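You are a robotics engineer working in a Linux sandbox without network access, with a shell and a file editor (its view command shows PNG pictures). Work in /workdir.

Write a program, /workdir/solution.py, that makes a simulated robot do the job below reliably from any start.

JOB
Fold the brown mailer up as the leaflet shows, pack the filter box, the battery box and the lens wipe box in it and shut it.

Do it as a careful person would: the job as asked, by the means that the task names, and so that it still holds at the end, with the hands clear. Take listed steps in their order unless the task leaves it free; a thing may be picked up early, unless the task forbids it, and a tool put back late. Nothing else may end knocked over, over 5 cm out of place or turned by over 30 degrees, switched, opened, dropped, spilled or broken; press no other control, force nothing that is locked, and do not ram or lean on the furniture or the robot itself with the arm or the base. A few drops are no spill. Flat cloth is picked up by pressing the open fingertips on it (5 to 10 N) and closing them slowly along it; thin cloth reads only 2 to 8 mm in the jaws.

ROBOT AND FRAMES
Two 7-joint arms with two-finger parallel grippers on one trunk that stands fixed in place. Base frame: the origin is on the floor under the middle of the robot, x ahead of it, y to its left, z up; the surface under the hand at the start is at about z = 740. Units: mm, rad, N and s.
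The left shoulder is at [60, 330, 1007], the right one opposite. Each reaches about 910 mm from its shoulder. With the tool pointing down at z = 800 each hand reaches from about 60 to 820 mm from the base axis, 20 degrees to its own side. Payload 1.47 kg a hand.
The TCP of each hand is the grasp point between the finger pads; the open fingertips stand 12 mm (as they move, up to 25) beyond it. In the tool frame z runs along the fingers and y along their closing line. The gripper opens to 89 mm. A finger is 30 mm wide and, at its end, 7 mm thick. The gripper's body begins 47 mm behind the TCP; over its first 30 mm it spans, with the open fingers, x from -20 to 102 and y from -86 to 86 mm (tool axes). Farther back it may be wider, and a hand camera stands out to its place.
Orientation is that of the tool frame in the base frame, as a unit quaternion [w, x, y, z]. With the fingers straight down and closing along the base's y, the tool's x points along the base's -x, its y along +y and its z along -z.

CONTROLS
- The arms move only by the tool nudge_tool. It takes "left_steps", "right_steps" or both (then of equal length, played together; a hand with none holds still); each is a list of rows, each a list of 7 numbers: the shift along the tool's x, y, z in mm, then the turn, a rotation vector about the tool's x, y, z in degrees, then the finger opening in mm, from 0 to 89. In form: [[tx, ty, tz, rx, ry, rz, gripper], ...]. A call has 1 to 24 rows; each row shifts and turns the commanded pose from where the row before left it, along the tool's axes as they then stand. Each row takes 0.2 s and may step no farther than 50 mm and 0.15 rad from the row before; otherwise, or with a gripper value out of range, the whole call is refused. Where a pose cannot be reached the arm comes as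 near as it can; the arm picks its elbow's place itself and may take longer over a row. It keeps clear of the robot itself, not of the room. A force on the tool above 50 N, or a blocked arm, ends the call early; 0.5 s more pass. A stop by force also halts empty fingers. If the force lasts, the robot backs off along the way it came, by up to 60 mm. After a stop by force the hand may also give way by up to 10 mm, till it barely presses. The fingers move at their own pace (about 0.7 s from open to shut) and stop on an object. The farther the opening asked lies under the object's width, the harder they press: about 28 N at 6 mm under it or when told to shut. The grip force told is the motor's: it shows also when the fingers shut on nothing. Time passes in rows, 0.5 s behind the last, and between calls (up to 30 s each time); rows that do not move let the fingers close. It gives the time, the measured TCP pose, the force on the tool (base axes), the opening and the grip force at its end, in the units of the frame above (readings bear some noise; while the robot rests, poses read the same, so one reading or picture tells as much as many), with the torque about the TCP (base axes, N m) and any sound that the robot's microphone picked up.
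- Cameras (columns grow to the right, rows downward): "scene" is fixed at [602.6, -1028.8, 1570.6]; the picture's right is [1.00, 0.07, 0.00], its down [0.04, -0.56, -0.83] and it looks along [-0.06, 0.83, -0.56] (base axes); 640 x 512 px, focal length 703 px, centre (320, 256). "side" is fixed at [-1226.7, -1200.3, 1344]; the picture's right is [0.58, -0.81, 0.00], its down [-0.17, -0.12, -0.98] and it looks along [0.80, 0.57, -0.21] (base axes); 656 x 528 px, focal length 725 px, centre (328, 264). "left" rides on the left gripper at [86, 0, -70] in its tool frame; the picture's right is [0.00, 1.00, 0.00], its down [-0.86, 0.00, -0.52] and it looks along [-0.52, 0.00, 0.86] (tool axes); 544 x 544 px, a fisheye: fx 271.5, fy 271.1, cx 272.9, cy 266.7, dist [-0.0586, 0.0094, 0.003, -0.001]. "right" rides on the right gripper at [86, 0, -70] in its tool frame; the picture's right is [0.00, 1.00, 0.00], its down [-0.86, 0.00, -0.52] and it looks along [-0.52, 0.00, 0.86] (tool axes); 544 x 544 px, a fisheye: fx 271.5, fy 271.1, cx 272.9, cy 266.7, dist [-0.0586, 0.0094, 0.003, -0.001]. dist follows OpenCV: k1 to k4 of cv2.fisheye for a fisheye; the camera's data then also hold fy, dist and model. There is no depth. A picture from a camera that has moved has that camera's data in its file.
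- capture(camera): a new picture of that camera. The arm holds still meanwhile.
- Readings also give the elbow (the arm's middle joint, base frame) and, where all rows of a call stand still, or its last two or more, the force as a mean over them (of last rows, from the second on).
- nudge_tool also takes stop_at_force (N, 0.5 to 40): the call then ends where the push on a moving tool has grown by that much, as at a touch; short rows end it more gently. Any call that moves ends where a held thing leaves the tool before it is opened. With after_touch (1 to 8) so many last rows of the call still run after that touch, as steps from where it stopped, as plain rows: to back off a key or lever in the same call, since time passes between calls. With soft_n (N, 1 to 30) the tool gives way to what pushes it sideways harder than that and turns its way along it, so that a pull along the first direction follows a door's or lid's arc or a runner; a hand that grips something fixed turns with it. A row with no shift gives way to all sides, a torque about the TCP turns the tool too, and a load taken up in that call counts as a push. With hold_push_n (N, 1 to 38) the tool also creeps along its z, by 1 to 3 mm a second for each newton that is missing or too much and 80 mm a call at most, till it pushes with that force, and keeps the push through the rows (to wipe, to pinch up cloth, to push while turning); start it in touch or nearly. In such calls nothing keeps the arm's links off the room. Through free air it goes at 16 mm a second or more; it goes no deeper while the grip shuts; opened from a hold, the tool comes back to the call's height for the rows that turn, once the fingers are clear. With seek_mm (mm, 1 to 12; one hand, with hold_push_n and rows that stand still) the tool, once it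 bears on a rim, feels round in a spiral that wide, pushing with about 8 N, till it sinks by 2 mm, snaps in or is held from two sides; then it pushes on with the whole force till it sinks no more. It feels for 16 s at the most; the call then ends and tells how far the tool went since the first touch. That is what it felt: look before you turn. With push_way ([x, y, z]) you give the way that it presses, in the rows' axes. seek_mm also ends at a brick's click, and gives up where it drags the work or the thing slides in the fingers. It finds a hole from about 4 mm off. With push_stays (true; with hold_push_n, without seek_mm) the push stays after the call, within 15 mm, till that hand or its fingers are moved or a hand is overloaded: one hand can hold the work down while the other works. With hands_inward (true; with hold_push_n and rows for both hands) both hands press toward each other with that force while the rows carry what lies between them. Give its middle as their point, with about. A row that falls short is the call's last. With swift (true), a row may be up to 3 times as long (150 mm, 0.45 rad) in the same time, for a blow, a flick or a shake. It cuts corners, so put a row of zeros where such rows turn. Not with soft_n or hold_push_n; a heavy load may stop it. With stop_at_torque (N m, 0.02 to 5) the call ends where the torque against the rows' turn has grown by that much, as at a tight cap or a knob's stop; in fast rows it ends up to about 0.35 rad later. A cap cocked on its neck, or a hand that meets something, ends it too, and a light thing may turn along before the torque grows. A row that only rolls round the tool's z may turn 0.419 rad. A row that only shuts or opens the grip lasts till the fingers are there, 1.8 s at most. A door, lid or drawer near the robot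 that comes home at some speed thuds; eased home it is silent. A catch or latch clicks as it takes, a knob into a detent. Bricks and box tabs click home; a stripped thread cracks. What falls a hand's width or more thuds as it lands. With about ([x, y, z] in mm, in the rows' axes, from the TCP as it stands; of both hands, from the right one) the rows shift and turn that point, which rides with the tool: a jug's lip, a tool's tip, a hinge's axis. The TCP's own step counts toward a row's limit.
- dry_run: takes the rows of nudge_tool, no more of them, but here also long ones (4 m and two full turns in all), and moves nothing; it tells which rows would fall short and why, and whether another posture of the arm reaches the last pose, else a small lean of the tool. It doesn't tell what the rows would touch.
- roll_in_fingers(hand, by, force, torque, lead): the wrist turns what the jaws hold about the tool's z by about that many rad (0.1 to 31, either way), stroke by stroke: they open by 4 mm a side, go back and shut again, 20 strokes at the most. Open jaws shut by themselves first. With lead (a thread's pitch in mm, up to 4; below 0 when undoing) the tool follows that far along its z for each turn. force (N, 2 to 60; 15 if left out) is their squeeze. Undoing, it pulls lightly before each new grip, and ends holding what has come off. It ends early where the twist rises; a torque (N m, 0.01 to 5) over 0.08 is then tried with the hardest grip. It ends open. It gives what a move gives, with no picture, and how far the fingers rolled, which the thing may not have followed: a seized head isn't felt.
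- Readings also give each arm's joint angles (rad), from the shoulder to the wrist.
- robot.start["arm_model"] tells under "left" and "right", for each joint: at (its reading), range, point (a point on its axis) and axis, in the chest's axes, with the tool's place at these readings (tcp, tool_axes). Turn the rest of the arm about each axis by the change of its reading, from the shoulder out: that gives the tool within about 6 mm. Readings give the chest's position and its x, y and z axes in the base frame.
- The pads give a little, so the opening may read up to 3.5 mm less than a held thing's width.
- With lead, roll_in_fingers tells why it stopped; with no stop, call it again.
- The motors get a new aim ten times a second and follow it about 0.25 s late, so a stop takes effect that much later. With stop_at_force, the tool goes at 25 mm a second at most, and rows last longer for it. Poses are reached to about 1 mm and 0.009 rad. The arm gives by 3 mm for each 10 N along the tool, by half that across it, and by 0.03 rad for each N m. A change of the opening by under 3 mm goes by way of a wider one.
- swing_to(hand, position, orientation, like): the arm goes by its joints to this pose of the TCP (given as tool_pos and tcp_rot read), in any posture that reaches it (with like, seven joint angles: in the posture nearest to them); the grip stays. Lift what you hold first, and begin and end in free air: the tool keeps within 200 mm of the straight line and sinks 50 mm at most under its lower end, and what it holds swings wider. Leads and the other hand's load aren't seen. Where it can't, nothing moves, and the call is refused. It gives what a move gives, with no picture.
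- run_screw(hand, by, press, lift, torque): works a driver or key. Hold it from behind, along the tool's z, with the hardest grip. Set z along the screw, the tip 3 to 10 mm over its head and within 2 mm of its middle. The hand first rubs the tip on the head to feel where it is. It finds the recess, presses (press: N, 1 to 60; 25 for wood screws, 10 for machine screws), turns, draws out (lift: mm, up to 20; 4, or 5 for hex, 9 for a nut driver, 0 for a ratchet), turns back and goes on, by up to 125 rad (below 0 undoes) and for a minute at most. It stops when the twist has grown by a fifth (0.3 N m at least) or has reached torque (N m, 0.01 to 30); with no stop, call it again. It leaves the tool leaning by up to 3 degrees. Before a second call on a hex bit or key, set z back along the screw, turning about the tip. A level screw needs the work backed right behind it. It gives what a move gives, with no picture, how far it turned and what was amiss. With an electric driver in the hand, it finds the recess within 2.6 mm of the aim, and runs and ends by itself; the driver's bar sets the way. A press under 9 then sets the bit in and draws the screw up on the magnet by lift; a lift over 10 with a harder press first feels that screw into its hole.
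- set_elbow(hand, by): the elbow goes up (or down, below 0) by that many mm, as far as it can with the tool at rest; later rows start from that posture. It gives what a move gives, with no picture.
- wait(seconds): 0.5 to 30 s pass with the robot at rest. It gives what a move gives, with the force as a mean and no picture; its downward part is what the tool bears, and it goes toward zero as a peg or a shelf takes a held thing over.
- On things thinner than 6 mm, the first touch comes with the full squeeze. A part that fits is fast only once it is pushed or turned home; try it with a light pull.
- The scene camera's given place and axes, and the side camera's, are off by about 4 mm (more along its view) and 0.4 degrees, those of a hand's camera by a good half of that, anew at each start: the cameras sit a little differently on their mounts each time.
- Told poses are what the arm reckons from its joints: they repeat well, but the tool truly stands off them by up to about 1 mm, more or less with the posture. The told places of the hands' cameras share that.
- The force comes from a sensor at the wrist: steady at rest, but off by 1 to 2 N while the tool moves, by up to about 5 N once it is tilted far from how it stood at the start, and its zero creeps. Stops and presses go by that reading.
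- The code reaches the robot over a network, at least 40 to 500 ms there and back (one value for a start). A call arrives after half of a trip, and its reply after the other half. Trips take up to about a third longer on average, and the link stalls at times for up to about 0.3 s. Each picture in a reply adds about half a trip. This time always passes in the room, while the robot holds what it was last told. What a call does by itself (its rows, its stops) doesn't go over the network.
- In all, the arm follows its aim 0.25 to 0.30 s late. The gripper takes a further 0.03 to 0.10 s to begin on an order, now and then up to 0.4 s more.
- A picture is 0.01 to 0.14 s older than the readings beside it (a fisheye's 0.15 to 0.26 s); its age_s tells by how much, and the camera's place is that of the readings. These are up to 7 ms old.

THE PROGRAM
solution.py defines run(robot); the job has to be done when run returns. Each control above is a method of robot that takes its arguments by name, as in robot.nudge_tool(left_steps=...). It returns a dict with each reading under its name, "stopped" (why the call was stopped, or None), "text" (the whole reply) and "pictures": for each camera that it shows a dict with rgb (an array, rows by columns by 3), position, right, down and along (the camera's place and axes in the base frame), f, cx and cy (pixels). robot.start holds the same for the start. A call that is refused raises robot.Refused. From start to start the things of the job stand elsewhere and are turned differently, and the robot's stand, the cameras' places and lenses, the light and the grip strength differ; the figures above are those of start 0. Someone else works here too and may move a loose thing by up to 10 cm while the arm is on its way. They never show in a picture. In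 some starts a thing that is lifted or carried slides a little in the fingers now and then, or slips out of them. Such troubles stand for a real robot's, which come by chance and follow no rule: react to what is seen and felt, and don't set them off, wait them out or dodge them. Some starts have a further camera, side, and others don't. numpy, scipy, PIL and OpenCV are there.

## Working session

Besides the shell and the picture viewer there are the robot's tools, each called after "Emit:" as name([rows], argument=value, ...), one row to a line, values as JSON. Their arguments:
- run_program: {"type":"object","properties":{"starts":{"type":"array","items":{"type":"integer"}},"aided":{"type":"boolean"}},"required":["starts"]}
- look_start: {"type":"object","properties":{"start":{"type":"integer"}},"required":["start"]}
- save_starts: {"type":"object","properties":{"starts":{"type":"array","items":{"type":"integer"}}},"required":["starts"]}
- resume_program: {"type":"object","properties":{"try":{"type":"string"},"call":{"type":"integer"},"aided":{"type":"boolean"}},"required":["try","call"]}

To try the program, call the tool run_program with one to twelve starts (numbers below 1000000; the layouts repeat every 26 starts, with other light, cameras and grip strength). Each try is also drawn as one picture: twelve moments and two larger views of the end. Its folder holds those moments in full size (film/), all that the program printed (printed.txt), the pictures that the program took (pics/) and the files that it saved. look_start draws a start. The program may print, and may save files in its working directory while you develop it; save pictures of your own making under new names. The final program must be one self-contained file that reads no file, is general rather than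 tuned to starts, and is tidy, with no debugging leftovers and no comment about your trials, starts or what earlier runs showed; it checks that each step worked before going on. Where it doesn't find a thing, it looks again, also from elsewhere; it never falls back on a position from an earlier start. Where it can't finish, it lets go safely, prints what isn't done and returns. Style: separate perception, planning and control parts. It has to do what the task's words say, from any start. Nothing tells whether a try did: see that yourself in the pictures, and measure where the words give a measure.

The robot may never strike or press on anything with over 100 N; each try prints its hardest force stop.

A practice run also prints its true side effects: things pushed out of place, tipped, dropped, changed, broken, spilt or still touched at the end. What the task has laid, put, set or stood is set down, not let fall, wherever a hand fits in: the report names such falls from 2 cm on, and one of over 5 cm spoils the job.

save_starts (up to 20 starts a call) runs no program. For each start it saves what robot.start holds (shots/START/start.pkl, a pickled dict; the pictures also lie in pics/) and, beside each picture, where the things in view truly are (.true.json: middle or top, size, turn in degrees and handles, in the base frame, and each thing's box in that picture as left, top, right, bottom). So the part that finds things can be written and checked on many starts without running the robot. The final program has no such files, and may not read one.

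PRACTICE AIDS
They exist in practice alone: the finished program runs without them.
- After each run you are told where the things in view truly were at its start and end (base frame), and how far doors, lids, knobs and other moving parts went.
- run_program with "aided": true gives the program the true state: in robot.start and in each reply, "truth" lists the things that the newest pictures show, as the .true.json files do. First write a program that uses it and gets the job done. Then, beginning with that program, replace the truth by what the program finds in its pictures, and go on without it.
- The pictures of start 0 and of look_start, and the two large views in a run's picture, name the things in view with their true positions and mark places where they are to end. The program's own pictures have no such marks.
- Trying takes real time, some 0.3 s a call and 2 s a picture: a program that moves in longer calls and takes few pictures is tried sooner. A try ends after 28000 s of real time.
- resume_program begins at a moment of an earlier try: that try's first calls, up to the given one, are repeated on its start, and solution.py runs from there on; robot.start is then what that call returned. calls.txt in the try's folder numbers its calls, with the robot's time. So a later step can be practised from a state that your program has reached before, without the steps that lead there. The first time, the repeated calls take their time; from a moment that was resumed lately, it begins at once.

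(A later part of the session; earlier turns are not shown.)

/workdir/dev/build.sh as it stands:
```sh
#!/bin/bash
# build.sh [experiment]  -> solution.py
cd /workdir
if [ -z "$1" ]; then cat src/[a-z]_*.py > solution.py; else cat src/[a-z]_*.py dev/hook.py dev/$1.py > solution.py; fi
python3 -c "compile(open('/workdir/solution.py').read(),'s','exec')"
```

```bash
cd /workdir && cat src/f_job.py
```

```text
# ---------------------------------------------------------------------------
# The job
# ---------------------------------------------------------------------------

# Where the hands stand to look over the table: x, the y between them, how far out, and whether they look outward.
STATIONS = ((520, 0, 260, True), (520, 0, 120, False), (600, -40, 380, True), (400, 0, 200, True))


class Job:
    def __init__(self, robot):
        self.body = Body(robot)
        self.errors = {hand: np.zeros(6) for hand in HANDS}
        self.shoulders = np.array([self.body.arms[hand].points[0, :2] for hand in HANDS])
        self.room = None
        self.frame = None
        self.folds = {}
        self.items = {}

    # Looking

    def view(self, hand):
        return View(self.body.picture(hand), self.errors[hand])

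    def views(self, x, middle, out, outward):
        self.body.stand_both({hand: lookout(hand, x, middle, out, outward) for hand in HANDS})
        self.body.open_wide(HANDS)
        return [self.view(hand) for hand in HANDS]

    def survey(self):
        """Finds the flat blank, the items and what bounds the table, and learns how the cameras sit."""
        views = self.views(*STATIONS[0])
        for station in STATIONS[1:]:
            views += self.views(*station)
            frame = find_blank(views)
            room = None if frame is None else find_room(views, frame)
            items = {name: find_item(views, name) for name in ITEMS}
            if room and all(items.values()):
                self.frame, self.room, self.items = frame, room, items
                self.note("survey", room.edge, *self.errors.values())
                return
        missing = [name for name in ITEMS if not items[name]]
        raise Trouble(f"the {missing[0] if missing else 'mailer'} was not found")

    def look(self, expected=None):
        """Measures the mailer anew; expected names the creases that should have new angles by now."""
        for back, out in ((100, 125), (40, 200), (150, 150)):
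            views = self.views(self.frame[0, 3] - back, self.frame[1, 3], out, False)
            found = measure_mailer(views, self.frame, self.folds, expected or {})
            if found:
                self.frame, self.folds = found
                self.note("look")
                return views
        raise Trouble("the mailer does not look as it should")

    def look_inside(self):
        """Where the items lie that are in the mailer: name: (x, y, yaw) in its frame."""
        views, inside = self.look(), {}
        walls = dict(zip(PANELS, mailer_parts(self.frame, self.folds)))
        views = [view.past([walls["front"]] + [walls[name] for name in roll_folds(hand, 0, 0, 0)])
                 for hand, view in zip(HANDS, views)]
        for name in ITEMS:
            item = find_item(views, name, TABLE_TOP + CARD, wholly=False)
            place = item and place_of(inverse(self.frame) @ item.frame)
            if item and abs(place[0]) < FLOOR_X and abs(place[1]) < FLOOR_Y:
                self.items[name], inside[name] = item, place
                self.note("inside", name, place, item.share * 100, item.size.height)
        return inside

    def find(self, name):
        """Looks for an item all over the table."""
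        views = []
        for station in STATIONS:
            views += self.views(*station)
            self.items[name] = find_item(views, name)
            if self.items[name]:
                return
        raise Trouble(f"the {name} was not found")

    # Moving about

    def placed(self, path):
        return [(self.frame @ m, opening) for m, opening in path]

    def go(self, hand, path, **options):
        self.body.go(hand, self.placed(path), **options)

    def where(self, hand):
        return inverse(self.frame) @ self.body.aim[hand]

    def felt(self, hand):
        return self.frame[:3, :3].T @ self.body.force(hand)

    def posture(self, hand, tools):
        arm = self.body.arms[hand]
        return best_posture(arm, [overhead(arm, tools[0])] + tools)

    def enter(self, hand, tools, opening):
        """Brings a hand over the first of these poses, in a posture that suits them all."""
        joints, cost = self.posture(hand, tools)
        self.note("enter", hand, cost)
        if cost > 6.0:
            raise Trouble(f"the {hand} arm does not reach its work")
        self.body.swing(hand, overhead(self.body.arms[hand], tools[0]), joints)
        self.body.opening[hand] = opening

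    def come(self, hand, path):
        """Like enter, for a path on the mailer; the other hand makes way if it has nothing to do."""
        if self.body.aim[OTHER[hand]][2, 3] > TABLE_TOP + CRUISE - 30:
            self.park(OTHER[hand])
        self.enter(hand, [self.frame @ m for m, _ in path], path[0][1])

    def rise(self, hand, distance=60.0):
        self.body.unpress(hand)
        away = drawn_back(self.body.aim[hand], distance)
        self.body.go(hand, [(away, None), (overhead(self.body.arms[hand], away), None)])

    def park(self, hand):
        if SIDE[hand] * (self.frame[1, 3] - self.body.aim[hand][1, 3]) < 290:
            self.body.stand(hand, lookout(hand, 340, self.frame[1, 3], 320, True))

    def back_off(self):
        """Lets go of everything and takes both hands up."""
        for hand in HANDS:
            self.body.aim[hand] = self.body.pose(hand)
            self.body.pressed.pop(hand, None)
            if self.body.aim[hand][2, 3] < TABLE_TOP + CRUISE - 30:
                if self.body.width(hand) > 1.5:
                    self.body.grip(hand, self.body.width(hand) + 16)
                self.rise(hand, 80)

    def attempt(self, step, *arguments):
        """Tries a step. Tells whether it went through; if not, the hands are taken clear."""
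        try:
            step(*arguments)
            return True
        except Trouble as trouble:
            print(f"Trying again: {trouble}.")
            self.back_off()
            return False

    # Clearing the way and sliding the blank into place

    def arrange(self):
        self.survey()
        goal = work_place(self.room, self.items)
        for _ in range(12):
            place = place_of(self.frame)
            there = np.linalg.norm((place - goal)[:2]) < 8 and abs(wrap(place[2] - goal[2])) < 2.5
            route = place[None] if there else slide_route(self.room, self.shoulders, place, goal, self.items)
            needed = needed_space(route)
            blocking = [name for name in ITEMS if self.hindering(name, needed)]
            self.note("arrange", goal, len(route), *blocking)
            for name in sorted(blocking, key=lambda name: -nearest(needed, self.items[name])):
                if self.hindering(name, needed):
                    self.attempt(self.put_aside, name, needed)
            if there and not blocking:
                return
            if not blocking:
                self.attempt(self.slide, *first_stretch(self.room, self.shoulders, route))
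            self.survey()
        raise Trouble("the blank could not be slid to where it can be folded")

    def others(self, name):
        return [item for other, item in self.items.items() if other != name]

    def hindering(self, name, needed):
        item = self.items[name]
        return (nearest(needed, item) < 10
                or any(nearest(other.frame[:2, 3], item) < 55 for other in self.others(name)))

    def slide(self, cage, route):
        body = self.body
        if len(route) < 2:
            raise Trouble("the hands cannot get at the blank")
        corners = sorted(cage, key=lambda corner: -carry(on_table(*route[0]), corner)[1])
        paths = {}
        for hand, corner in zip(HANDS, corners):
            def cost(camera):
                tools = [m for m, _ in caging_path(corner, camera, route, 0.0)]
                return self.posture(hand, tools)[1] + 0.2 * crowding(self.room, tools)
            camera = min((Y, -Y), key=cost)
            paths[hand] = caging_path(corner, camera, route, 0.0)
            self.come(hand, [(inverse(self.frame) @ m, opening) for m, opening in paths[hand]])
            body.go(hand, [(shifted(paths[hand][0][0], height * Z), 0.0) for height in (120, 32)])
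            body.touch(hand, shifted(paths[hand][0][0], -5 * Z))
            height = body.aim[hand][2, 3] - paths[hand][0][0][2, 3]
            self.note("cage", hand, height)
            paths[hand] = caging_path(corner, camera, route, height - 0.5)
            if height > 6:
                break
        else:
            body.together({hand: paths[hand][:2] for hand in HANDS}, step=3)
            self.note("caged", *[body.force(hand) for hand in HANDS])
            body.together({hand: paths[hand][2:-1] for hand in HANDS}, step=12, turn=4)
            self.note("slid", *[body.force(hand) for hand in HANDS])
            body.together({hand: paths[hand][-1:] for hand in HANDS}, step=3)
        for hand in paths:
            self.rise(hand)

    # Handling the items

    def hand_for(self, name):
        return "left" if self.items[name].frame[1, 3] > self.frame[1, 3] else "right"

    def best_grip(self, name, grips, route):
        """Of the sides from which an item can be taken and these grips: the cost, the item so turned, the grasp."""
        item, options = self.items[name], []
        for way in ways_round(item):
            for grip in grips:
                grasp = item_grasp(item.size, *grip)
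                tools = [m @ grasp for m in route(way)]
                nearby = [shifted(tools[0], 150 * Z)] + tools[:5]
                cost = (self.posture(self.hand_for(name), tools)[1] + 0.002 * apart(tools[0], tools[-1])[1]
                        + 0.2 * crowding(self.room, nearby, self.frame if self.folds else None))
                options.append((cost, way, grasp))
        return min(options, key=lambda option: option[0])

    def pick(self, name, grips, route):
        """Grips an item. Returns the hand and the tool's poses along the route from there on."""
        body, hand, item = self.body, self.hand_for(name), self.items[name]
        _, way, grasp = self.best_grip(name, grips, route)
        self.park(OTHER[hand])
        self.enter(hand, [m @ grasp for m in route(way)], OPEN)
        for _ in range(4):
            body.go(hand, [(shifted(way @ grasp, 70 * Z), OPEN)])
            seen = find_item([self.view(hand)], name)
            if seen is None:
                raise Trouble(f"the {name} is not where it was")
            self.items[name] = seen
            planned, way = way, min(ways_round(seen), key=lambda m: apart(m, way)[1])
            distance, angle = apart(planned, way)
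            self.note("hover", name, distance, angle, seen.share * 100)
            if distance > 40 or angle > 20 or seen.size != item.size:
                raise Trouble(f"the {name} has moved")
            if distance > 12:
                continue
            opening = item.size.width + 26
            body.go(hand, [(shifted(way @ grasp, (min(20, item.size.height) + 10) * Z), opening)], step=20)
            if not body.touch(hand, way @ grasp, 4.0, 5.0) or body.aim[hand][2, 3] < (way @ grasp)[2, 3] + 2:
                body.grip(hand, item.size.width - 6)
                self.note("gripped", body.width(hand))
                if abs(body.width(hand) - item.size.width) < 4:
                    return hand, [m @ grasp for m in route(way)[1:]]
            body.grip(hand, opening)
        raise Trouble(f"the {name} could not be gripped")

    def transfer(self, name, grips, route):
        """Carries an item along a route and sets it down by feel, for it may have slid in the fingers."""
        body = self.body
        hand, tools = self.pick(name, grips, route)
        width = body.width(hand)
        body.go(hand, [(m, None) for m in tools[:-1]] + [(shifted(tools[-1], 26 * Z), None)], step=25)
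        if abs(body.width(hand) - width) > 4:
            raise Trouble(f"the {name} slipped out")
        body.touch(hand, shifted(tools[-1], -3 * Z), step=4.0)
        self.note("set down", body.aim[hand][:3, 3] - tools[-1][:3, 3], body.width(hand))
        body.grip(hand, width + 9)
        body.go(hand, [(shifted(tools[-1], 45 * Z), None)], step=15)
        return hand

    def move_to(self, name, place):
        """Moves an item to a place on the table, turned so that its hand takes it up again easily."""
        yaw = -90 - 40 * SIDE[self.hand_for(name)]
        self.rise(self.transfer(name, [(0, 10), (0, -10)], lambda way: aside_path(way, place, yaw)))
        self.items[name] = self.items[name]._replace(frame=on_table(*place, yaw))

    def put_aside(self, name, needed):
        shoulder = self.shoulders[HANDS.index(self.hand_for(name))]
        place = spare_place(self.room, shoulder, needed, self.items[name], self.others(name))
        if place is None:
            raise Trouble(f"there is no other place for the {name}")
        self.move_to(name, place)

    def put_in(self, name, slot):
        def route(way):
            return carrying_path(self.frame, slot, way)
        grips = [(slot.grip_at, slot.tilt)]
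        if self.best_grip(name, grips, route)[0] > 3.5:
            self.move_to(name, staging_place(self.room, self.frame, SIDE[self.hand_for(name)], self.others(name)))
        hand = self.transfer(name, grips, route)
        if slot.pushed_to is not None:
            self.body.grip(hand, 0)
            self.push(hand, pushing_path(name, slot.x, slot.y))
        self.rise(hand, 90)

    def push(self, hand, path):
        over, behind, push, away = path
        self.go(hand, over, step=15)
        if self.body.touch(hand, self.frame @ behind, 4.0, 5.0):
            raise Trouble("a finger came down on something in the mailer")
        self.go(hand, push, step=4)
        self.note("pushed", self.felt(hand))
        self.go(hand, away, step=15)

    def push_on(self, name, x, y, beyond):
        hand, path = "right", pushing_path(name, x, y, beyond)
        self.come(hand, path[0] + path[2])
        self.go(hand, [(shifted(path[0][0][0], 100 * Z), 0.0)])
        self.push(hand, path)
        self.rise(hand, 90)

    def pack(self, name, inside):
        """Gets an item into its slot. Takes and returns where the items in the mailer lie."""
        slot = SLOTS[name]
        if slot.pushed_to is None:
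            slot = slot._replace(x=sum(x - math.copysign(ITEMS[other].width / 2, x) for other, (x, _, _) in inside.items()) / 2)
        for _ in range(7):
            if name in inside:
                x, y, _ = inside[name]
                short = 0.0 if slot.pushed_to is None else (slot.pushed_to - x) * math.copysign(1.0, slot.pushed_to)
                if short < 3.0:
                    return inside
                self.attempt(self.push_on, name, x, y, short if short < 8 else 0.0)
                inside = self.look_inside()
            else:
                self.attempt(self.put_in, name, slot)
                inside = self.look_inside()
                if name not in inside:
                    self.find(name)
        raise Trouble(f"the {name} could not be packed")

    # Folding

    def hold(self, hand, spot, force=24.0):
        """Presses the mailer on the table with the shut fingers."""
        self.come(hand, [(spot, 0.0)])
        self.go(hand, [(shifted(spot, 100 * Z), 0.0), (shifted(spot, 6 * Z), 0.0)])
        free = self.body.force(hand)
        if not self.body.touch(hand, self.frame @ shifted(spot, -6 * Z)):
            raise Trouble("the mailer is not under the hand")
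        self.note("touched", self.where(hand)[:3, 3] - spot[:3, 3])
        self.body.press(hand, force)
        self.note("held", self.where(hand)[:3, 3] - spot[:3, 3], self.body.force(hand) - free)

    def lift(self, hand, crease, camera, pin, then):
        """Raises a flat panel by its edge. The path that is to follow decides the posture."""
        def at(beyond, drop):
            tip = crease.at(crease.reach + beyond, 0) - drop * Z
            return crease.finger(tip, LIFT_LEAN, camera, LIFT_OPENING)
        self.come(hand, [at(8, 0)] + then)
        self.go(hand, [at(8, -90), at(8, -6)])
        free = self.felt(hand)
        self.body.touch(hand, self.frame @ at(8, 7)[0])
        drop = at(8, 0)[0][2, 3] - self.where(hand)[2, 3] + 0.7
        self.go(hand, [at(8, drop), at(-5, drop)], step=3)
        for _ in range(3):
            push = (self.felt(hand) - free) @ crease.out
            self.note("lift", drop, self.felt(hand) - free, self.felt(OTHER[hand]))
            if abs(push - pin) < 1.5:
                break
            crease.point += crease.out * (push - pin) / 2.0
            self.go(hand, [at(-5, drop)], step=3)
        path = lifting_path(crease, camera, drop)
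        self.go(hand, path[:6], step=4)
        self.note("lifting", self.felt(hand) - free)
        self.go(hand, path[6:], step=6)

    def check_card(self, hand, what):
        self.note("grasp", what, self.body.width(hand), self.felt(hand))
        if not 1.2 < self.body.width(hand) < 6.0:
            raise Trouble(f"the {hand} hand did not get hold of the {what}")

    def overbend(self, hand, there, back, seconds=5.0):
        """Holds a crease bent past its mark until it has taken the fold, and eases it back."""
        self.go(hand, there, step=10, turn=5)
        self.body.wait(seconds)
        self.note("peak", self.felt(hand))
        self.go(hand, back, step=10, turn=5)

    def raise_wall(self, wall):
        end = END[wall]
        crease = Crease(f"right {wall} ear", along=end * (FLOOR_Y + 26))
        there, back = wall_path(wall)
        self.hold("left", wall_hold(wall))
        self.lift("right", crease, end * Y, 8.0, there)
        self.go("right", shovel_path(crease, end * Y, 60) + [ear_grasp(wall, 0, 60, LIFT_OPENING)], step=8)
        self.body.grip("right", 0)
        self.check_card("right", "ear")
        self.rise("left")
        self.park("left")
        self.overbend("right", there, back, 6.0)
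        self.body.grip("right", 30)
        self.rise("right")

    def hold_floor(self, hand):
        self.hold(hand, floor_hold(hand))

    def hold_ears(self, hand):
        path = squaring_path(hand)
        self.come(hand, path)
        self.go(hand, path[:2])
        self.go(hand, path[2:-1], step=1.5)
        self.note("square", self.body.width(hand), self.felt(hand))
        if not self.body.touch(hand, self.frame @ path[-1][0], 4.0):
            raise Trouble("the ears are not under the hand")
        self.note("touched", self.where(hand)[:3, 3], self.felt(hand))
        self.body.press(hand, 12.0)
        self.note("held", self.where(hand)[:3, 3], self.felt(hand))

    def fold_ear(self, hand, wall):
        there, back = ear_path(hand, wall)
        self.come(hand, there)
        self.go(hand, there[:2])
        self.go(hand, there[2:], step=8)
        self.note("ear", self.felt(hand))
        self.body.wait(4)
        self.go(hand, back, step=10)
        self.rise(hand)

    def raise_side(self, hand):
        crease = Crease(f"{hand} inner")
        there, back = side_path(hand)
        self.lift(hand, crease, Y, 9.0, there)
        self.go(hand, shovel_path(crease, Y, 75) + [inner_grasp(hand, 0, 67, LIFT_OPENING)], step=8)
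        self.body.grip(hand, 0)
        self.check_card(hand, "side wall")
        self.overbend(hand, there, back, 3.0)
        self.body.grip(hand, 30)
        self.rise(hand)

    def roll_side(self, hand, ease):
        body = self.body
        over, down = roll_path(hand)
        self.come(hand, over + down)
        self.go(hand, over[:2])
        self.go(hand, over[2:], step=8, turn=4)
        self.note("over", self.felt(hand))
        free, clicks = body.force(hand), body.clicks
        if ease:
            body.work(OTHER[hand], [(shifted(body.aim[OTHER[hand]], ease * Z), None)], step=2)
        self.note("eased", self.felt(OTHER[hand]))
        body.work(hand, self.placed(down), step=4, turn=4)
        body.grip(hand, 0)
        self.note("pinch", body.width(hand), self.felt(hand))
        body.settle(hand)
        self.note("soft", body.width(hand), self.felt(hand), self.where(hand)[:3, 3])
        body.grip(hand, 6.5)
        body.load(hand, 39, free, (self.frame @ straddle(hand, 90, 100, 4)[0])[2, 3])
        body.wait(3)
        self.note("pressed", body.clicks - clicks, self.felt(hand))
        body.work(hand, [(body.pose(hand), None)], step=3)
        if body.clicks == clicks:
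            raise Trouble("no click")
        body.grip(hand, 30)
        self.rise(hand)

    def fold_wings(self):
        body = self.body
        paths = {hand: wing_path(hand) for hand in HANDS}
        for hand in HANDS:
            self.enter(hand, [self.frame @ m for m, _ in paths[hand][0] + paths[hand][1]], 44.0)
        body.together({hand: self.placed(paths[hand][0]) for hand in HANDS}, step=25)
        body.together({hand: [(body.aim[hand], 0.0)] for hand in HANDS})
        for hand in HANDS:
            self.check_card(hand, "wing")
        body.together({hand: self.placed(paths[hand][1]) for hand in HANDS}, step=6, turn=4)
        self.note("wings", *[self.felt(hand) for hand in HANDS])

    def let_go(self, hand):
        self.body.grip(hand, 24)
        self.rise(hand, 70)

    def fold_tuck(self, hand):
        reach, lower, bend, back = tuck_path(hand)
        self.let_go(hand)
        self.come(hand, reach + lower + bend)
        self.go(hand, reach, step=25)
        self.body.grip(hand, 0)
        self.check_card(hand, "tuck flap")
        self.let_go(OTHER[hand])
        self.hold(OTHER[hand], rim_hold(OTHER[hand]), 20.0)
        self.overbend(hand, lower, bend[:1])
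        self.overbend(hand, bend[1:], back)
        self.let_go(hand)

    def shut_lid(self, hand):
        path = closing_path(hand)
        self.come(hand, path)
        self.go(hand, path[:1])
        for stop in path[1:]:
            self.body.work(hand, self.placed([stop]), step=4, turn=3)
            self.note("shut", self.body.width(hand), self.felt(hand))
        spot = tool_pose(vec(0, -42, RIM - 1), Z, SIDE[hand] * X)
        self.body.work(hand, self.placed([(shifted(spot, 6 * Z), 0.0)]), step=4, turn=3)
        self.body.touch(hand, self.frame @ spot, 9.0)
        self.body.wait(6)
        self.note("pressed", self.where(hand)[:3, 3] - spot[:3, 3], self.felt(hand))
        self.rise(hand)
        self.rise(OTHER[hand])

    def achieve(self, what, expected, least, step, *arguments):
        """Repeats a step until the creases named in least are seen to be bent that far."""
        for _ in range(3):
            through = self.attempt(step, *arguments)
            self.look(expected)
            if through and all(self.folds[name] > angle for name, angle in least.items()):
                return
        raise Trouble(f"the {what} could not be folded")

    def with_floor_held(self, step, hand, *arguments):
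        self.hold_floor(OTHER[hand])
        step(hand, *arguments)
        self.rise(OTHER[hand])

    def walls(self):
        for wall in END:
            expected = {wall: 78, f"right {wall} ear": 12, **({"lid": 0} if wall == "back" else {})}
            self.achieve(f"{wall} wall", expected, {wall: 62}, self.raise_wall, wall)

    def fold_ears(self, hand):
        for wall in END:
            self.fold_ear(hand, wall)

    def ears(self):
        for hand in HANDS:
            names = [f"{hand} {wall} ear" for wall in END]
            self.achieve(f"{hand} ears", dict.fromkeys(names, 82), dict.fromkeys(names, 60),
                         self.with_floor_held, self.fold_ears, hand)

    def sides(self):
        for hand in ("right", "left"):
            self.achieve(f"{hand} side wall", roll_folds(hand, 44, 2, 26), {f"{hand} outer": 30},
                         self.with_floor_held, self.raise_side, hand)

    def roll_first_side(self, hand):
        self.hold_ears(OTHER[hand])
        self.roll_side(hand, 7.0)
        self.rise(OTHER[hand])

    def rolls(self):
        for hand, step in (("right", (self.roll_first_side, "right")), ("left", (self.with_floor_held, self.roll_side, "left", 0.0))):
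            expected = {"front": 88, "back": 88, f"{hand} front ear": 90, f"{hand} back ear": 90, **roll_folds(hand, 90, 90, 90)}
            self.achieve(f"{hand} side wall", expected, {f"{hand} outer": 80, f"{hand} inner": 70}, *step)

    def packing(self):
        inside = {}
        for name in SLOTS:
            inside = self.pack(name, inside)

    def closing(self):
        self.fold_wings()
        self.fold_tuck("right")
        self.shut_lid("right")
        self.look({"lid": 90, "tuck": 90, "left wing": 90, "right wing": 90})


def run(robot):
    job = Job(robot)
    try:
        for step in (job.arrange, job.walls, job.ears, job.sides, job.rolls, job.packing, job.closing):
            step()
        print("The mailer is folded, packed and shut.")
    except Trouble as trouble:
        print(f"Not done: {trouble}.")
```

```bash
cd /workdir && dev/build.sh x0
```

```text
(no output)
```

Emit:
run_program(starts=[1,2,3,4,5,6,7,15,20,23], aided=true)

```text
start 1: the program ran to its end; ended at 759 s after 269 calls; force stops 1, the hardest at 50 N; side effects: none; picture: runs/057_start1/film.png
truly, at the start (base frame, mm): brown mailer middle [494.0, 91.0, 741.0], turned -98.0 degrees; filter box middle [418.0, 334.0, 748.0], turned -179.0 degrees; brown mailer inside top [498.0, 91.0, 743.0], turned -98.0 degrees; battery box middle [653.0, -289.0, 751.0], turned 57.0 degrees; lens wipe box middle [495.0, -235.0, 749.0], turned -75.0 degrees; brown mailer right inner wall middle [467.0, -106.0, 741.0], turned to 0.0 degrees (shut 90.0, open 0.0); brown mailer right wall top middle [472.0, -72.0, 741.0], turned to 0.0 degrees (shut 90.0, open 0.0); brown mailer right outer wall middle [476.0, -38.0, 741.0], turned to 0.0 degrees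 (shut 90.0, open 0.0); brown mailer right back ear middle [568.0, -43.0, 741.0], turned to 0.0 degrees (shut 90.0, open 0.0); brown mailer left front ear middle [420.0, 225.0, 741.0], turned to -0.0 degrees (shut 90.0, open 0.0); brown mailer front wall middle [402.0, 104.0, 741.0], turned to 0.0 degrees (shut 90.0, open 0.0); brown mailer right lid wing middle [663.0, -43.0, 741.0], turned to 0.0 degrees (shut 90.0, open 0.0); brown mailer left outer wall middle [512.0, 220.0, 741.0], turned to 0.0 degrees (shut 90.0, open 0.0); brown mailer right front ear middle [387.0, -18.0, 741.0], turned to -0.0 degrees (shut 90.0, open 0.0); brown mailer left wall top middle [516.0, 254.0, 741.0], turned to 0.0 degrees (shut 90.0, open 0.0); brown mailer left inner wall middle [521.0, 288.0, 741.0], turned to 0.0 degrees (shut 90.0, open 0.0)
truly, at the end (base frame, mm): brown mailer middle [492.0, -27.0, 741.0], turned -87.0 degrees; filter box middle [418.0, 334.0, 748.0], turned -179.0 degrees; brown mailer inside top [495.0, -26.0, 743.0], turned -87.0 degrees; battery box middle [647.0, -431.0, 751.0], turned 50.0 degrees; lens wipe box middle [496.0, -437.0, 749.0], turned -130.0 degrees; brown mailer right inner wall middle [500.0, -188.0, 817.0], turned to 24.2 degrees (shut 90.0, open 0.0); brown mailer left inner wall middle [483.0, 140.0, 802.0], turned to 53.6 degrees (shut 90.0, open 0.0); brown mailer left lid wing middle [593.0, 89.0, 857.0], turned to 0.1 degrees (shut 90.0, open 0.0); brown mailer left front ear middle [443.0, 69.0, 778.0], turned to 83.7 degrees (shut 90.0, open 0.0); brown mailer right front ear middle [453.0, -126.0, 778.0], turned to 84.5 degrees (shut 90.0, open 0.0); brown mailer tuck flap middle [631.0, -19.0, 937.0], turned to -0.0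 degrees (shut 90.0, open 0.0); brown mailer right lid wing middle [604.0, -131.0, 857.0], turned to 0.1 degrees (shut 90.0, open 0.0); brown mailer right wall top middle [499.0, -174.0, 786.0], turned to 2.5 degrees (shut 90.0, open 0.0); brown mailer left wall top middle [483.0, 132.0, 770.0], turned to 1.4 degrees (shut 90.0, open 0.0); brown mailer lid middle [598.0, -21.0, 856.0], turned to -0.3 degrees (shut 90.0, open 0.0); brown mailer front wall middle [421.0, -30.0, 772.0], turned to 73.9 degrees (shut 90.0, open 0.0)
truly, parts that move: brown mailer right inner wall turns from 90 (shut) to 0 (open) degrees: 0 at the start, 0 to 53.8 on the way, 24.2 at the end; brown mailer right wall top turns from 90 (shut) to 0 (open) degrees: 0 at the start, -1.6 to 13.1 on the way, 2.5 at the end; brown mailer right outer wall turns from 90 (shut) to 0 (open) degrees: 0 at the start, -0.1 to 81 on the way, 41.8 at the end; brown mailer right back ear turns from 90 (shut) to 0 (open) degrees: 0 at the start, -0.8 to 143.2 on the way, 82.4 at the end; brown mailer left front ear turns from 90 (shut) to 0 (open) degrees: -0 at the start, -1.7 to 145.1 on the way, 83.7 at the end; brown mailer front wall turns from 90 (shut) to 0 (open) degrees: 0 at the start, 0 to 135.6 on the way, 73.9 at the end; brown mailer right lid wing turns from 90 (shut) to 0 (open) degrees: 0 at the start, 0 to 0.1 on the way, 0.1 at the end; brown mailer left outer wall turns from 90 (shut) to 0 (open) degrees: 0 at the start, 0 to 79.9 on the way, 25.1 at the end
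Trying again: a move was stopped: stopped in row 1 (right hand): the force on the tool passed its limit at 50 N (the readings are from after the stop); the commanded pose is now the measured one.
Trying again: the left hand did not get hold of the side wall.
Trying again: the left hand did not get hold of the side wall.
Not done: the left side wall could not be folded.

start 2: the program ran to its end; ended at 753 s after 292 calls; force stops 1, the hardest at 50 N; side effects: none; picture: runs/057_start2/film.png
truly, at the start (base frame, mm): brown mailer middle [610.0, -15.0, 741.0], turned 24.0 degrees; filter box middle [514.0, 443.0, 748.0], turned 95.0 degrees; brown mailer inside top [608.0, -12.0, 743.0], turned 24.0 degrees; battery box middle [435.0, -276.0, 751.0], turned -68.0 degrees; lens wipe box middle [650.0, -242.0, 749.0], turned -13.0 degrees; brown mailer left inner wall middle [427.0, -95.0, 741.0], turned to 0.0 degrees (shut 90.0, open 0.0); brown mailer left wall top middle [459.0, -81.0, 741.0], turned to 0.0 degrees (shut 90.0, open 0.0); brown mailer left front ear middle [535.0, -148.0, 741.0], turned to -0.0 degrees (shut 90.0, open 0.0); brown mailer left lid wing middle [434.0, 110.0, 741.0], turned to 0.0 degrees (shut 90.0, open 0.0); brown mailer left outer wall middle [491.0, -67.0, 741.0], turned to 0.0 degrees (shut 90.0, open 0.0); brown mailer tuck flap middle [501.0, 234.0, 741.0], turned to -0.0 degrees (shut 90.0, open 0.0); brown mailer lid middle [536.0, 154.0, 741.0], turned to -0.0 degrees (shut 90.0, open 0.0); brown mailer left back ear middle [461.0, 20.0, 741.0], turned to 0.0 degrees (shut 90.0, open 0.0); brown mailer back wall middle [573.0, 70.0, 741.0], turned to -0.0 degrees (shut 90.0, open 0.0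); brown mailer right lid wing middle [637.0, 199.0, 741.0], turned to 0.0 degrees (shut 90.0, open 0.0); brown mailer front wall middle [647.0, -100.0, 741.0], turned to 0.0 degrees (shut 90.0, open 0.0)
truly, at the end (base frame, mm): brown mailer middle [499.0, -25.0, 741.0], turned -87.0 degrees; filter box middle [514.0, 443.0, 748.0], turned 95.0 degrees; brown mailer inside top [503.0, -25.0, 743.0], turned -87.0 degrees; battery box middle [432.0, -434.0, 751.0], turned -130.0 degrees; lens wipe box middle [648.0, -431.0, 749.0], turned 50.0 degrees; brown mailer right inner wall middle [508.0, -185.0, 818.0], turned to 27.3 degrees (shut 90.0, open 0.0); brown mailer left inner wall middle [490.0, 141.0, 803.0], turned to 52.3 degrees (shut 90.0, open 0.0); brown mailer left front ear middle [450.0, 70.0, 778.0], turned to 85.1 degrees (shut 90.0, open 0.0); brown mailer right front ear middle [461.0, -124.0, 778.0], turned to 85.0 degrees (shut 90.0, open 0.0); brown mailer left lid wing middle [605.0, 91.0, 855.0], turned to 0.1 degrees (shut 90.0, open 0.0); brown mailer right wall top middle [507.0, -172.0, 786.0], turned to 1.2 degrees (shut 90.0, open 0.0); brown mailer right lid wing middle [617.0, -129.0, 855.0], turned to 0.3 degrees (shut 90.0, open 0.0); brown mailer tuck flap middle [647.0, -17.0, 934.0], turned to 0.0 degrees (shut 90.0, open 0.0); brown mailer left wall top middle [491.0, 133.0, 771.0], turned to 1.4 degrees (shut 90.0, open 0.0); brown mailer front wall middle [429.0, -29.0, 771.0], turned to 73.7 degrees (shut 90.0, open 0.0); brown mailer left back ear middle [543.0, 76.0, 780.0], turned to 82.5 degrees (shut 90.0, open 0.0)
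truly, parts that move: brown mailer left inner wall turns from 90 (shut) to 0 (open) degrees: 0 at the start, 0 to 95.6 on the way, 52.3 at the end; brown mailer left wall top turns from 90 (shut) to 0 (open) degrees: 0 at the start, -2.7 to 11.1 on the way, 1.4 at the end; brown mailer left front ear turns from 90 (shut) to 0 (open) degrees: -0 at the start, -1.9 to 147.9 on the way, 85.1 at the end; brown mailer left lid wing turns from 90 (shut) to 0 (open) degrees: 0 at the start, 0 to 0.1 on the way, 0.1 at the end; brown mailer left outer wall turns from 90 (shut) to 0 (open) degrees: 0 at the start, -0.2 to 81.8 on the way, 26.7 at the end; brown mailer tuck flap turns from 90 (shut) to 0 (open) degrees: -0 at the start, -0 to -0 on the way, 0 at the end; brown mailer lid turns from 90 (shut) to 0 (open) degrees: -0 at the start, -0.4 to 0.1 on the way, -0.4 at the end; brown mailer left back ear turns from 90 (shut) to 0 (open) degrees: 0 at the start, -1.2 to 144.8 on the way, 82.5 at the end
Trying again: a move was stopped: stopped in row 1 (right hand): the force on the tool passed its limit at 50 N (the readings are from after the stop); the commanded pose is now the measured one.
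Trying again: the left hand did not get hold of the side wall.
Trying again: the left hand did not get hold of the side wall.
Not done: the left side wall could not be folded.

start 3: the program ran to its end; ended at 1099 s after 445 calls; force stops 0; side effects: none; picture: runs/057_start3/film.png
truly, at the start (base frame, mm): brown mailer middle [553.0, -239.0, 741.0], turned -105.0 degrees; filter box middle [466.0, 208.0, 748.0], turned -120.0 degrees; brown mailer inside top [557.0, -240.0, 743.0], turned -105.0 degrees; battery box middle [433.0, -475.0, 751.0], turned -110.0 degrees; lens wipe box middle [619.0, -503.0, 749.0], turned 74.0 degrees; brown mailer left front ear middle [496.0, -97.0, 741.0], turned to -0.0 degrees (shut 90.0, open 0.0); brown mailer left inner wall middle [605.0, -47.0, 741.0], turned to 0.0 degrees (shut 90.0, open 0.0); brown mailer left wall top middle [596.0, -80.0, 741.0], turned to 0.0 degrees (shut 90.0, open 0.0); brown mailer left outer wall middle [587.0, -113.0, 741.0], turned to 0.0 degrees (shut 90.0, open 0.0); brown mailer right inner wall middle [502.0, -431.0, 741.0], turned to 0.0 degrees (shut 90.0, open 0.0); brown mailer right wall top middle [511.0, -398.0, 741.0], turned to 0.0 degrees (shut 90.0, open 0.0); brown mailer front wall middle [464.0, -215.0, 741.0], turned to 0.0 degrees (shut 90.0, open 0.0); brown mailer right front ear middle [433.0, -333.0, 741.0], turned to -0.0 degrees (shut 90.0, open 0.0); brown mailer right outer wall middle [520.0, -365.0, 741.0], turned to 0.0 degrees (shut 90.0, open 0.0); brown mailer left back ear middle [674.0, -145.0, 741.0], turned to 0.0 degrees (shut 90.0, open 0.0); brown mailer right back ear middle [610.0, -381.0, 741.0], turned to 0.0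 degrees (shut 90.0, open 0.0)
truly, at the end (base frame, mm): brown mailer middle [471.0, -109.0, 741.0], turned -89.0 degrees; filter box middle [451.0, -104.0, 751.0], turned -88.0 degrees; brown mailer inside top [475.0, -108.0, 743.0], turned -89.0 degrees; battery box middle [490.0, -49.0, 754.0], turned -89.0 degrees; lens wipe box middle [492.0, -163.0, 752.0], turned -88.0 degrees; brown mailer left wall top middle [469.0, -13.0, 805.0], turned to 87.9 degrees (shut 90.0, open 0.0); brown mailer right wall top middle [473.0, -204.0, 805.0], turned to 86.3 degrees (shut 90.0, open 0.0); brown mailer left front ear middle [434.0, -14.0, 772.0], turned to 89.5 degrees (shut 90.0, open 0.0); brown mailer right front ear middle [439.0, -204.0, 772.0], turned to 89.5 degrees (shut 90.0, open 0.0); brown mailer left lid wing middle [469.0, -21.0, 781.0], turned to 87.9 degrees (shut 90.0, open 0.0); brown mailer right lid wing middle [473.0, -196.0, 781.0], turned to 87.9 degrees (shut 90.0, open 0.0); brown mailer lid middle [472.0, -109.0, 804.0], turned to 89.8 degrees (shut 90.0, open 0.0); brown mailer left outer wall middle [469.0, -10.0, 773.0], turned to 89.6 degrees (shut 90.0, open 0.0); brown mailer left inner wall middle [469.0, -17.0, 774.0], turned to 92.5 degrees (shut 90.0, open 0.0); brown mailer right inner wall middle [473.0, -200.0, 774.0], turned to 94.1 degrees (shut 90.0, open 0.0); brown mailer right outer wall middle [473.0, -207.0, 773.0], turned to 89.6 degrees (shut 90.0, open 0.0)
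truly, parts that move: brown mailer left front ear turns from 90 (shut) to 0 (open) degrees: -0 at the start, -2.5 to 146.4 on the way, 89.5 at the end; brown mailer left inner wall turns from 90 (shut) to 0 (open) degrees: 0 at the start, 0 to 140.2 on the way, 92.5 at the end; brown mailer left wall top turns from 90 (shut) to 0 (open) degrees: 0 at the start, -2.3 to 89.4 on the way, 87.9 at the end; brown mailer left outer wall turns from 90 (shut) to 0 (open) degrees: 0 at the start, 0 to 90.5 on the way, 89.6 at the end; brown mailer right inner wall turns from 90 (shut) to 0 (open) degrees: 0 at the start, 0 to 139 on the way, 94.1 at the end; brown mailer right wall top turns from 90 (shut) to 0 (open) degrees: 0 at the start, -2.7 to 89.9 on the way, 86.3 at the end; brown mailer front wall turns from 90 (shut) to 0 (open) degrees: 0 at the start, 0 to 136.4 on the way, 89.5 at the end; brown mailer right front ear turns from 90 (shut) to 0 (open) degrees: -0 at the start, -0.8 to 149.4 on the way, 89.5 at the end
Trying again: the battery box has moved.
The mailer is folded, packed and shut.

start 4: the program ran to its end; ended at 1115 s after 433 calls; force stops 0; side effects: none; picture: runs/057_start4/film.png
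truly, at the start (base frame, mm): brown mailer middle [572.0, -77.0, 741.0], turned -63.0 degrees; filter box middle [568.0, 190.0, 748.0], turned 15.0 degrees; brown mailer inside top [576.0, -75.0, 743.0], turned -63.0 degrees; battery box middle [593.0, -398.0, 751.0], turned 110.0 degrees; lens wipe box middle [739.0, -357.0, 749.0], turned -53.0 degrees; brown mailer left inner wall middle [481.0, 100.0, 741.0], turned to 0.0 degrees (shut 90.0, open 0.0); brown mailer left wall top middle [497.0, 70.0, 741.0], turned to 0.0 degrees (shut 90.0, open 0.0); brown mailer left outer wall middle [513.0, 38.0, 741.0], turned to 0.0 degrees (shut 90.0, open 0.0); brown mailer left front ear middle [435.0, -10.0, 741.0], turned to -0.0 degrees (shut 90.0, open 0.0); brown mailer left back ear middle [598.0, 73.0, 741.0], turned to 0.0 degrees (shut 90.0, open 0.0); brown mailer front wall middle [489.0, -119.0, 741.0], turned to 0.0 degrees (shut 90.0, open 0.0); brown mailer right front ear middle [546.0, -228.0, 741.0], turned to -0.0 degrees (shut 90.0, open 0.0); brown mailer back wall middle [655.0, -35.0, 741.0], turned to -0.0 degrees (shut 90.0, open 0.0); brown mailer left lid wing middle [687.0, 105.0, 741.0], turned to 0.0 degrees (shut 90.0, open 0.0); brown mailer right outer wall middle [631.0, -193.0, 741.0], turned to 0.0 degrees (shut 90.0, open 0.0); brown mailer right wall top middle [647.0, -224.0, 741.0], turned to 0.0 degrees (shut 90.0, open 0.0)
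truly, at the end (base frame, mm): brown mailer middle [549.0, -7.0, 741.0], turned -81.0 degrees; filter box middle [520.0, -5.0, 751.0], turned 9.0 degrees; brown mailer inside top [553.0, -7.0, 743.0], turned -81.0 degrees; battery box middle [556.0, 54.0, 754.0], turned -81.0 degrees; lens wipe box middle [574.0, -55.0, 752.0], turned -79.0 degrees; brown mailer left wall top middle [534.0, 87.0, 805.0], turned to 90.1 degrees (shut 90.0, open 0.0); brown mailer right wall top middle [564.0, -101.0, 805.0], turned to 86.1 degrees (shut 90.0, open 0.0); brown mailer left front ear middle [500.0, 81.0, 772.0], turned to 89.5 degrees (shut 90.0, open 0.0); brown mailer left lid wing middle [535.0, 79.0, 780.0], turned to 87.9 degrees (shut 90.0, open 0.0); brown mailer right front ear middle [529.0, -107.0, 772.0], turned to 89.5 degrees (shut 90.0, open 0.0); brown mailer left outer wall middle [533.0, 90.0, 773.0], turned to 89.6 degrees (shut 90.0, open 0.0); brown mailer left inner wall middle [534.0, 83.0, 773.0], turned to 90.3 degrees (shut 90.0, open 0.0); brown mailer lid middle [549.0, -7.0, 804.0], turned to 90.0 degrees (shut 90.0, open 0.0); brown mailer right lid wing middle [562.0, -94.0, 780.0], turned to 87.9 degrees (shut 90.0, open 0.0); brown mailer tuck flap middle [491.0, -17.0, 775.0], turned to 89.5 degrees (shut 90.0, open 0.0); brown mailer right inner wall middle [563.0, -98.0, 774.0], turned to 94.2 degrees (shut 90.0, open 0.0)
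truly, parts that move: brown mailer left inner wall turns from 90 (shut) to 0 (open) degrees: 0 at the start, 0 to 139.4 on the way, 90.3 at the end; brown mailer left wall top turns from 90 (shut) to 0 (open) degrees: 0 at the start, -1.5 to 91.8 on the way, 90.1 at the end; brown mailer left outer wall turns from 90 (shut) to 0 (open) degrees: 0 at the start, 0 to 90.5 on the way, 89.6 at the end; brown mailer left front ear turns from 90 (shut) to 0 (open) degrees: -0 at the start, -2.1 to 147.3 on the way, 89.5 at the end; brown mailer left back ear turns from 90 (shut) to 0 (open) degrees: 0 at the start, -3.9 to 144.3 on the way, 89.6 at the end; brown mailer front wall turns from 90 (shut) to 0 (open) degrees: 0 at the start, -0.1 to 136 on the way, 88.6 at the end; brown mailer right front ear turns from 90 (shut) to 0 (open) degrees: -0 at the start, -0.6 to 148.1 on the way, 89.5 at the end; brown mailer back wall turns from 90 (shut) to 0 (open) degrees: -0 at the start, -0.1 to 137.2 on the way, 90.8 at the end
Trying again: the lens wipe box is not where it was.
The mailer is folded, packed and shut.

start 5: the program ran to its end; ended at 693 s after 260 calls; force stops 1, the hardest at 50 N; side effects: none; picture: runs/057_start5/film.png
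truly, at the start (base frame, mm): brown mailer middle [556.0, -6.0, 741.0], turned -104.0 degrees; filter box middle [519.0, 314.0, 748.0], turned -149.0 degrees; brown mailer inside top [560.0, -7.0, 743.0], turned -104.0 degrees; battery box middle [475.0, -297.0, 751.0], turned 112.0 degrees; lens wipe box middle [711.0, -261.0, 749.0], turned 115.0 degrees; brown mailer left front ear middle [498.0, 135.0, 741.0], turned to -0.0 degrees (shut 90.0, open 0.0); brown mailer left wall top middle [597.0, 153.0, 741.0], turned to 0.0 degrees (shut 90.0, open 0.0); brown mailer front wall middle [466.0, 17.0, 741.0], turned to 0.0 degrees (shut 90.0, open 0.0); brown mailer left outer wall middle [588.0, 119.0, 741.0], turned to 0.0 degrees (shut 90.0, open 0.0); brown mailer left inner wall middle [606.0, 186.0, 741.0], turned to 0.0 degrees (shut 90.0, open 0.0); brown mailer right inner wall middle [507.0, -199.0, 741.0], turned to 0.0 degrees (shut 90.0, open 0.0); brown mailer right wall top middle [515.0, -166.0, 741.0], turned to 0.0 degrees (shut 90.0, open 0.0); brown mailer right front ear middle [437.0, -102.0, 741.0], turned to -0.0 degrees (shut 90.0, open 0.0); brown mailer right outer wall middle [524.0, -132.0, 741.0], turned to 0.0 degrees (shut 90.0, open 0.0); brown mailer left back ear middle [675.0, 89.0, 741.0], turned to 0.0 degrees (shut 90.0, open 0.0); brown mailer right back ear middle [615.0, -148.0, 741.0], turned to 0.0 degrees (shut 90.0, open 0.0)
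truly, at the end (base frame, mm): brown mailer middle [496.0, -46.0, 741.0], turned -88.0 degrees; filter box middle [519.0, 314.0, 748.0], turned -149.0 degrees; brown mailer inside top [500.0, -46.0, 743.0], turned -88.0 degrees; battery box middle [475.0, -455.0, 751.0], turned 51.0 degrees; lens wipe box middle [711.0, -261.0, 749.0], turned 115.0 degrees; brown mailer right inner wall middle [502.0, -206.0, 818.0], turned to 26.2 degrees (shut 90.0, open 0.0); brown mailer left inner wall middle [491.0, 117.0, 807.0], turned to 51.4 degrees (shut 90.0, open 0.0); brown mailer left lid wing middle [601.0, 68.0, 856.0], turned to 0.1 degrees (shut 90.0, open 0.0); brown mailer left front ear middle [450.0, 50.0, 778.0], turned to 85.5 degrees (shut 90.0, open 0.0); brown mailer right front ear middle [456.0, -144.0, 778.0], turned to 86.9 degrees (shut 90.0, open 0.0); brown mailer right wall top middle [501.0, -193.0, 787.0], turned to 1.2 degrees (shut 90.0, open 0.0); brown mailer right lid wing middle [608.0, -153.0, 857.0], turned to 0.5 degrees (shut 90.0, open 0.0); brown mailer tuck flap middle [637.0, -41.0, 937.0], turned to -0.0 degrees (shut 90.0, open 0.0); brown mailer left wall top middle [491.0, 110.0, 775.0], turned to 1.4 degrees (shut 90.0, open 0.0); brown mailer front wall middle [426.0, -48.0, 772.0], turned to 73.9 degrees (shut 90.0, open 0.0); brown mailer right outer wall middle [500.0, -167.0, 763.0], turned to 42.9 degrees (shut 90.0, open 0.0)
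truly, parts that move: brown mailer left front ear turns from 90 (shut) to 0 (open) degrees: -0 at the start, -2.4 to 147.3 on the way, 85.5 at the end; brown mailer left wall top turns from 90 (shut) to 0 (open) degrees: 0 at the start, -2.5 to 10.1 on the way, 1.4 at the end; brown mailer front wall turns from 90 (shut) to 0 (open) degrees: 0 at the start, 0 to 136.3 on the way, 73.9 at the end; brown mailer left outer wall turns from 90 (shut) to 0 (open) degrees: 0 at the start, -0.4 to 81.2 on the way, 29.7 at the end; brown mailer left inner wall turns from 90 (shut) to 0 (open) degrees: 0 at the start, 0 to 92.6 on the way, 51.4 at the end; brown mailer right inner wall turns from 90 (shut) to 0 (open) degrees: 0 at the start, 0 to 58.6 on the way, 26.2 at the end; brown mailer right wall top turns from 90 (shut) to 0 (open) degrees: 0 at the start, -2.9 to 11 on the way, 1.2 at the end; brown mailer right front ear turns from 90 (shut) to 0 (open) degrees: -0 at the start, -0.8 to 150.5 on the way, 86.9 at the end
Trying again: a move was stopped: stopped in row 1 (right hand): the force on the tool passed its limit at 50 N (the readings are from after the stop); the commanded pose is now the measured one.
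Trying again: the left hand did not get hold of the side wall.
Trying again: the left hand did not get hold of the side wall.
Not done: the left side wall could not be folded.

start 6: the program ran to its end; ended at 1077 s after 449 calls; force stops 0; side effects: none; picture: runs/057_start6/film.png
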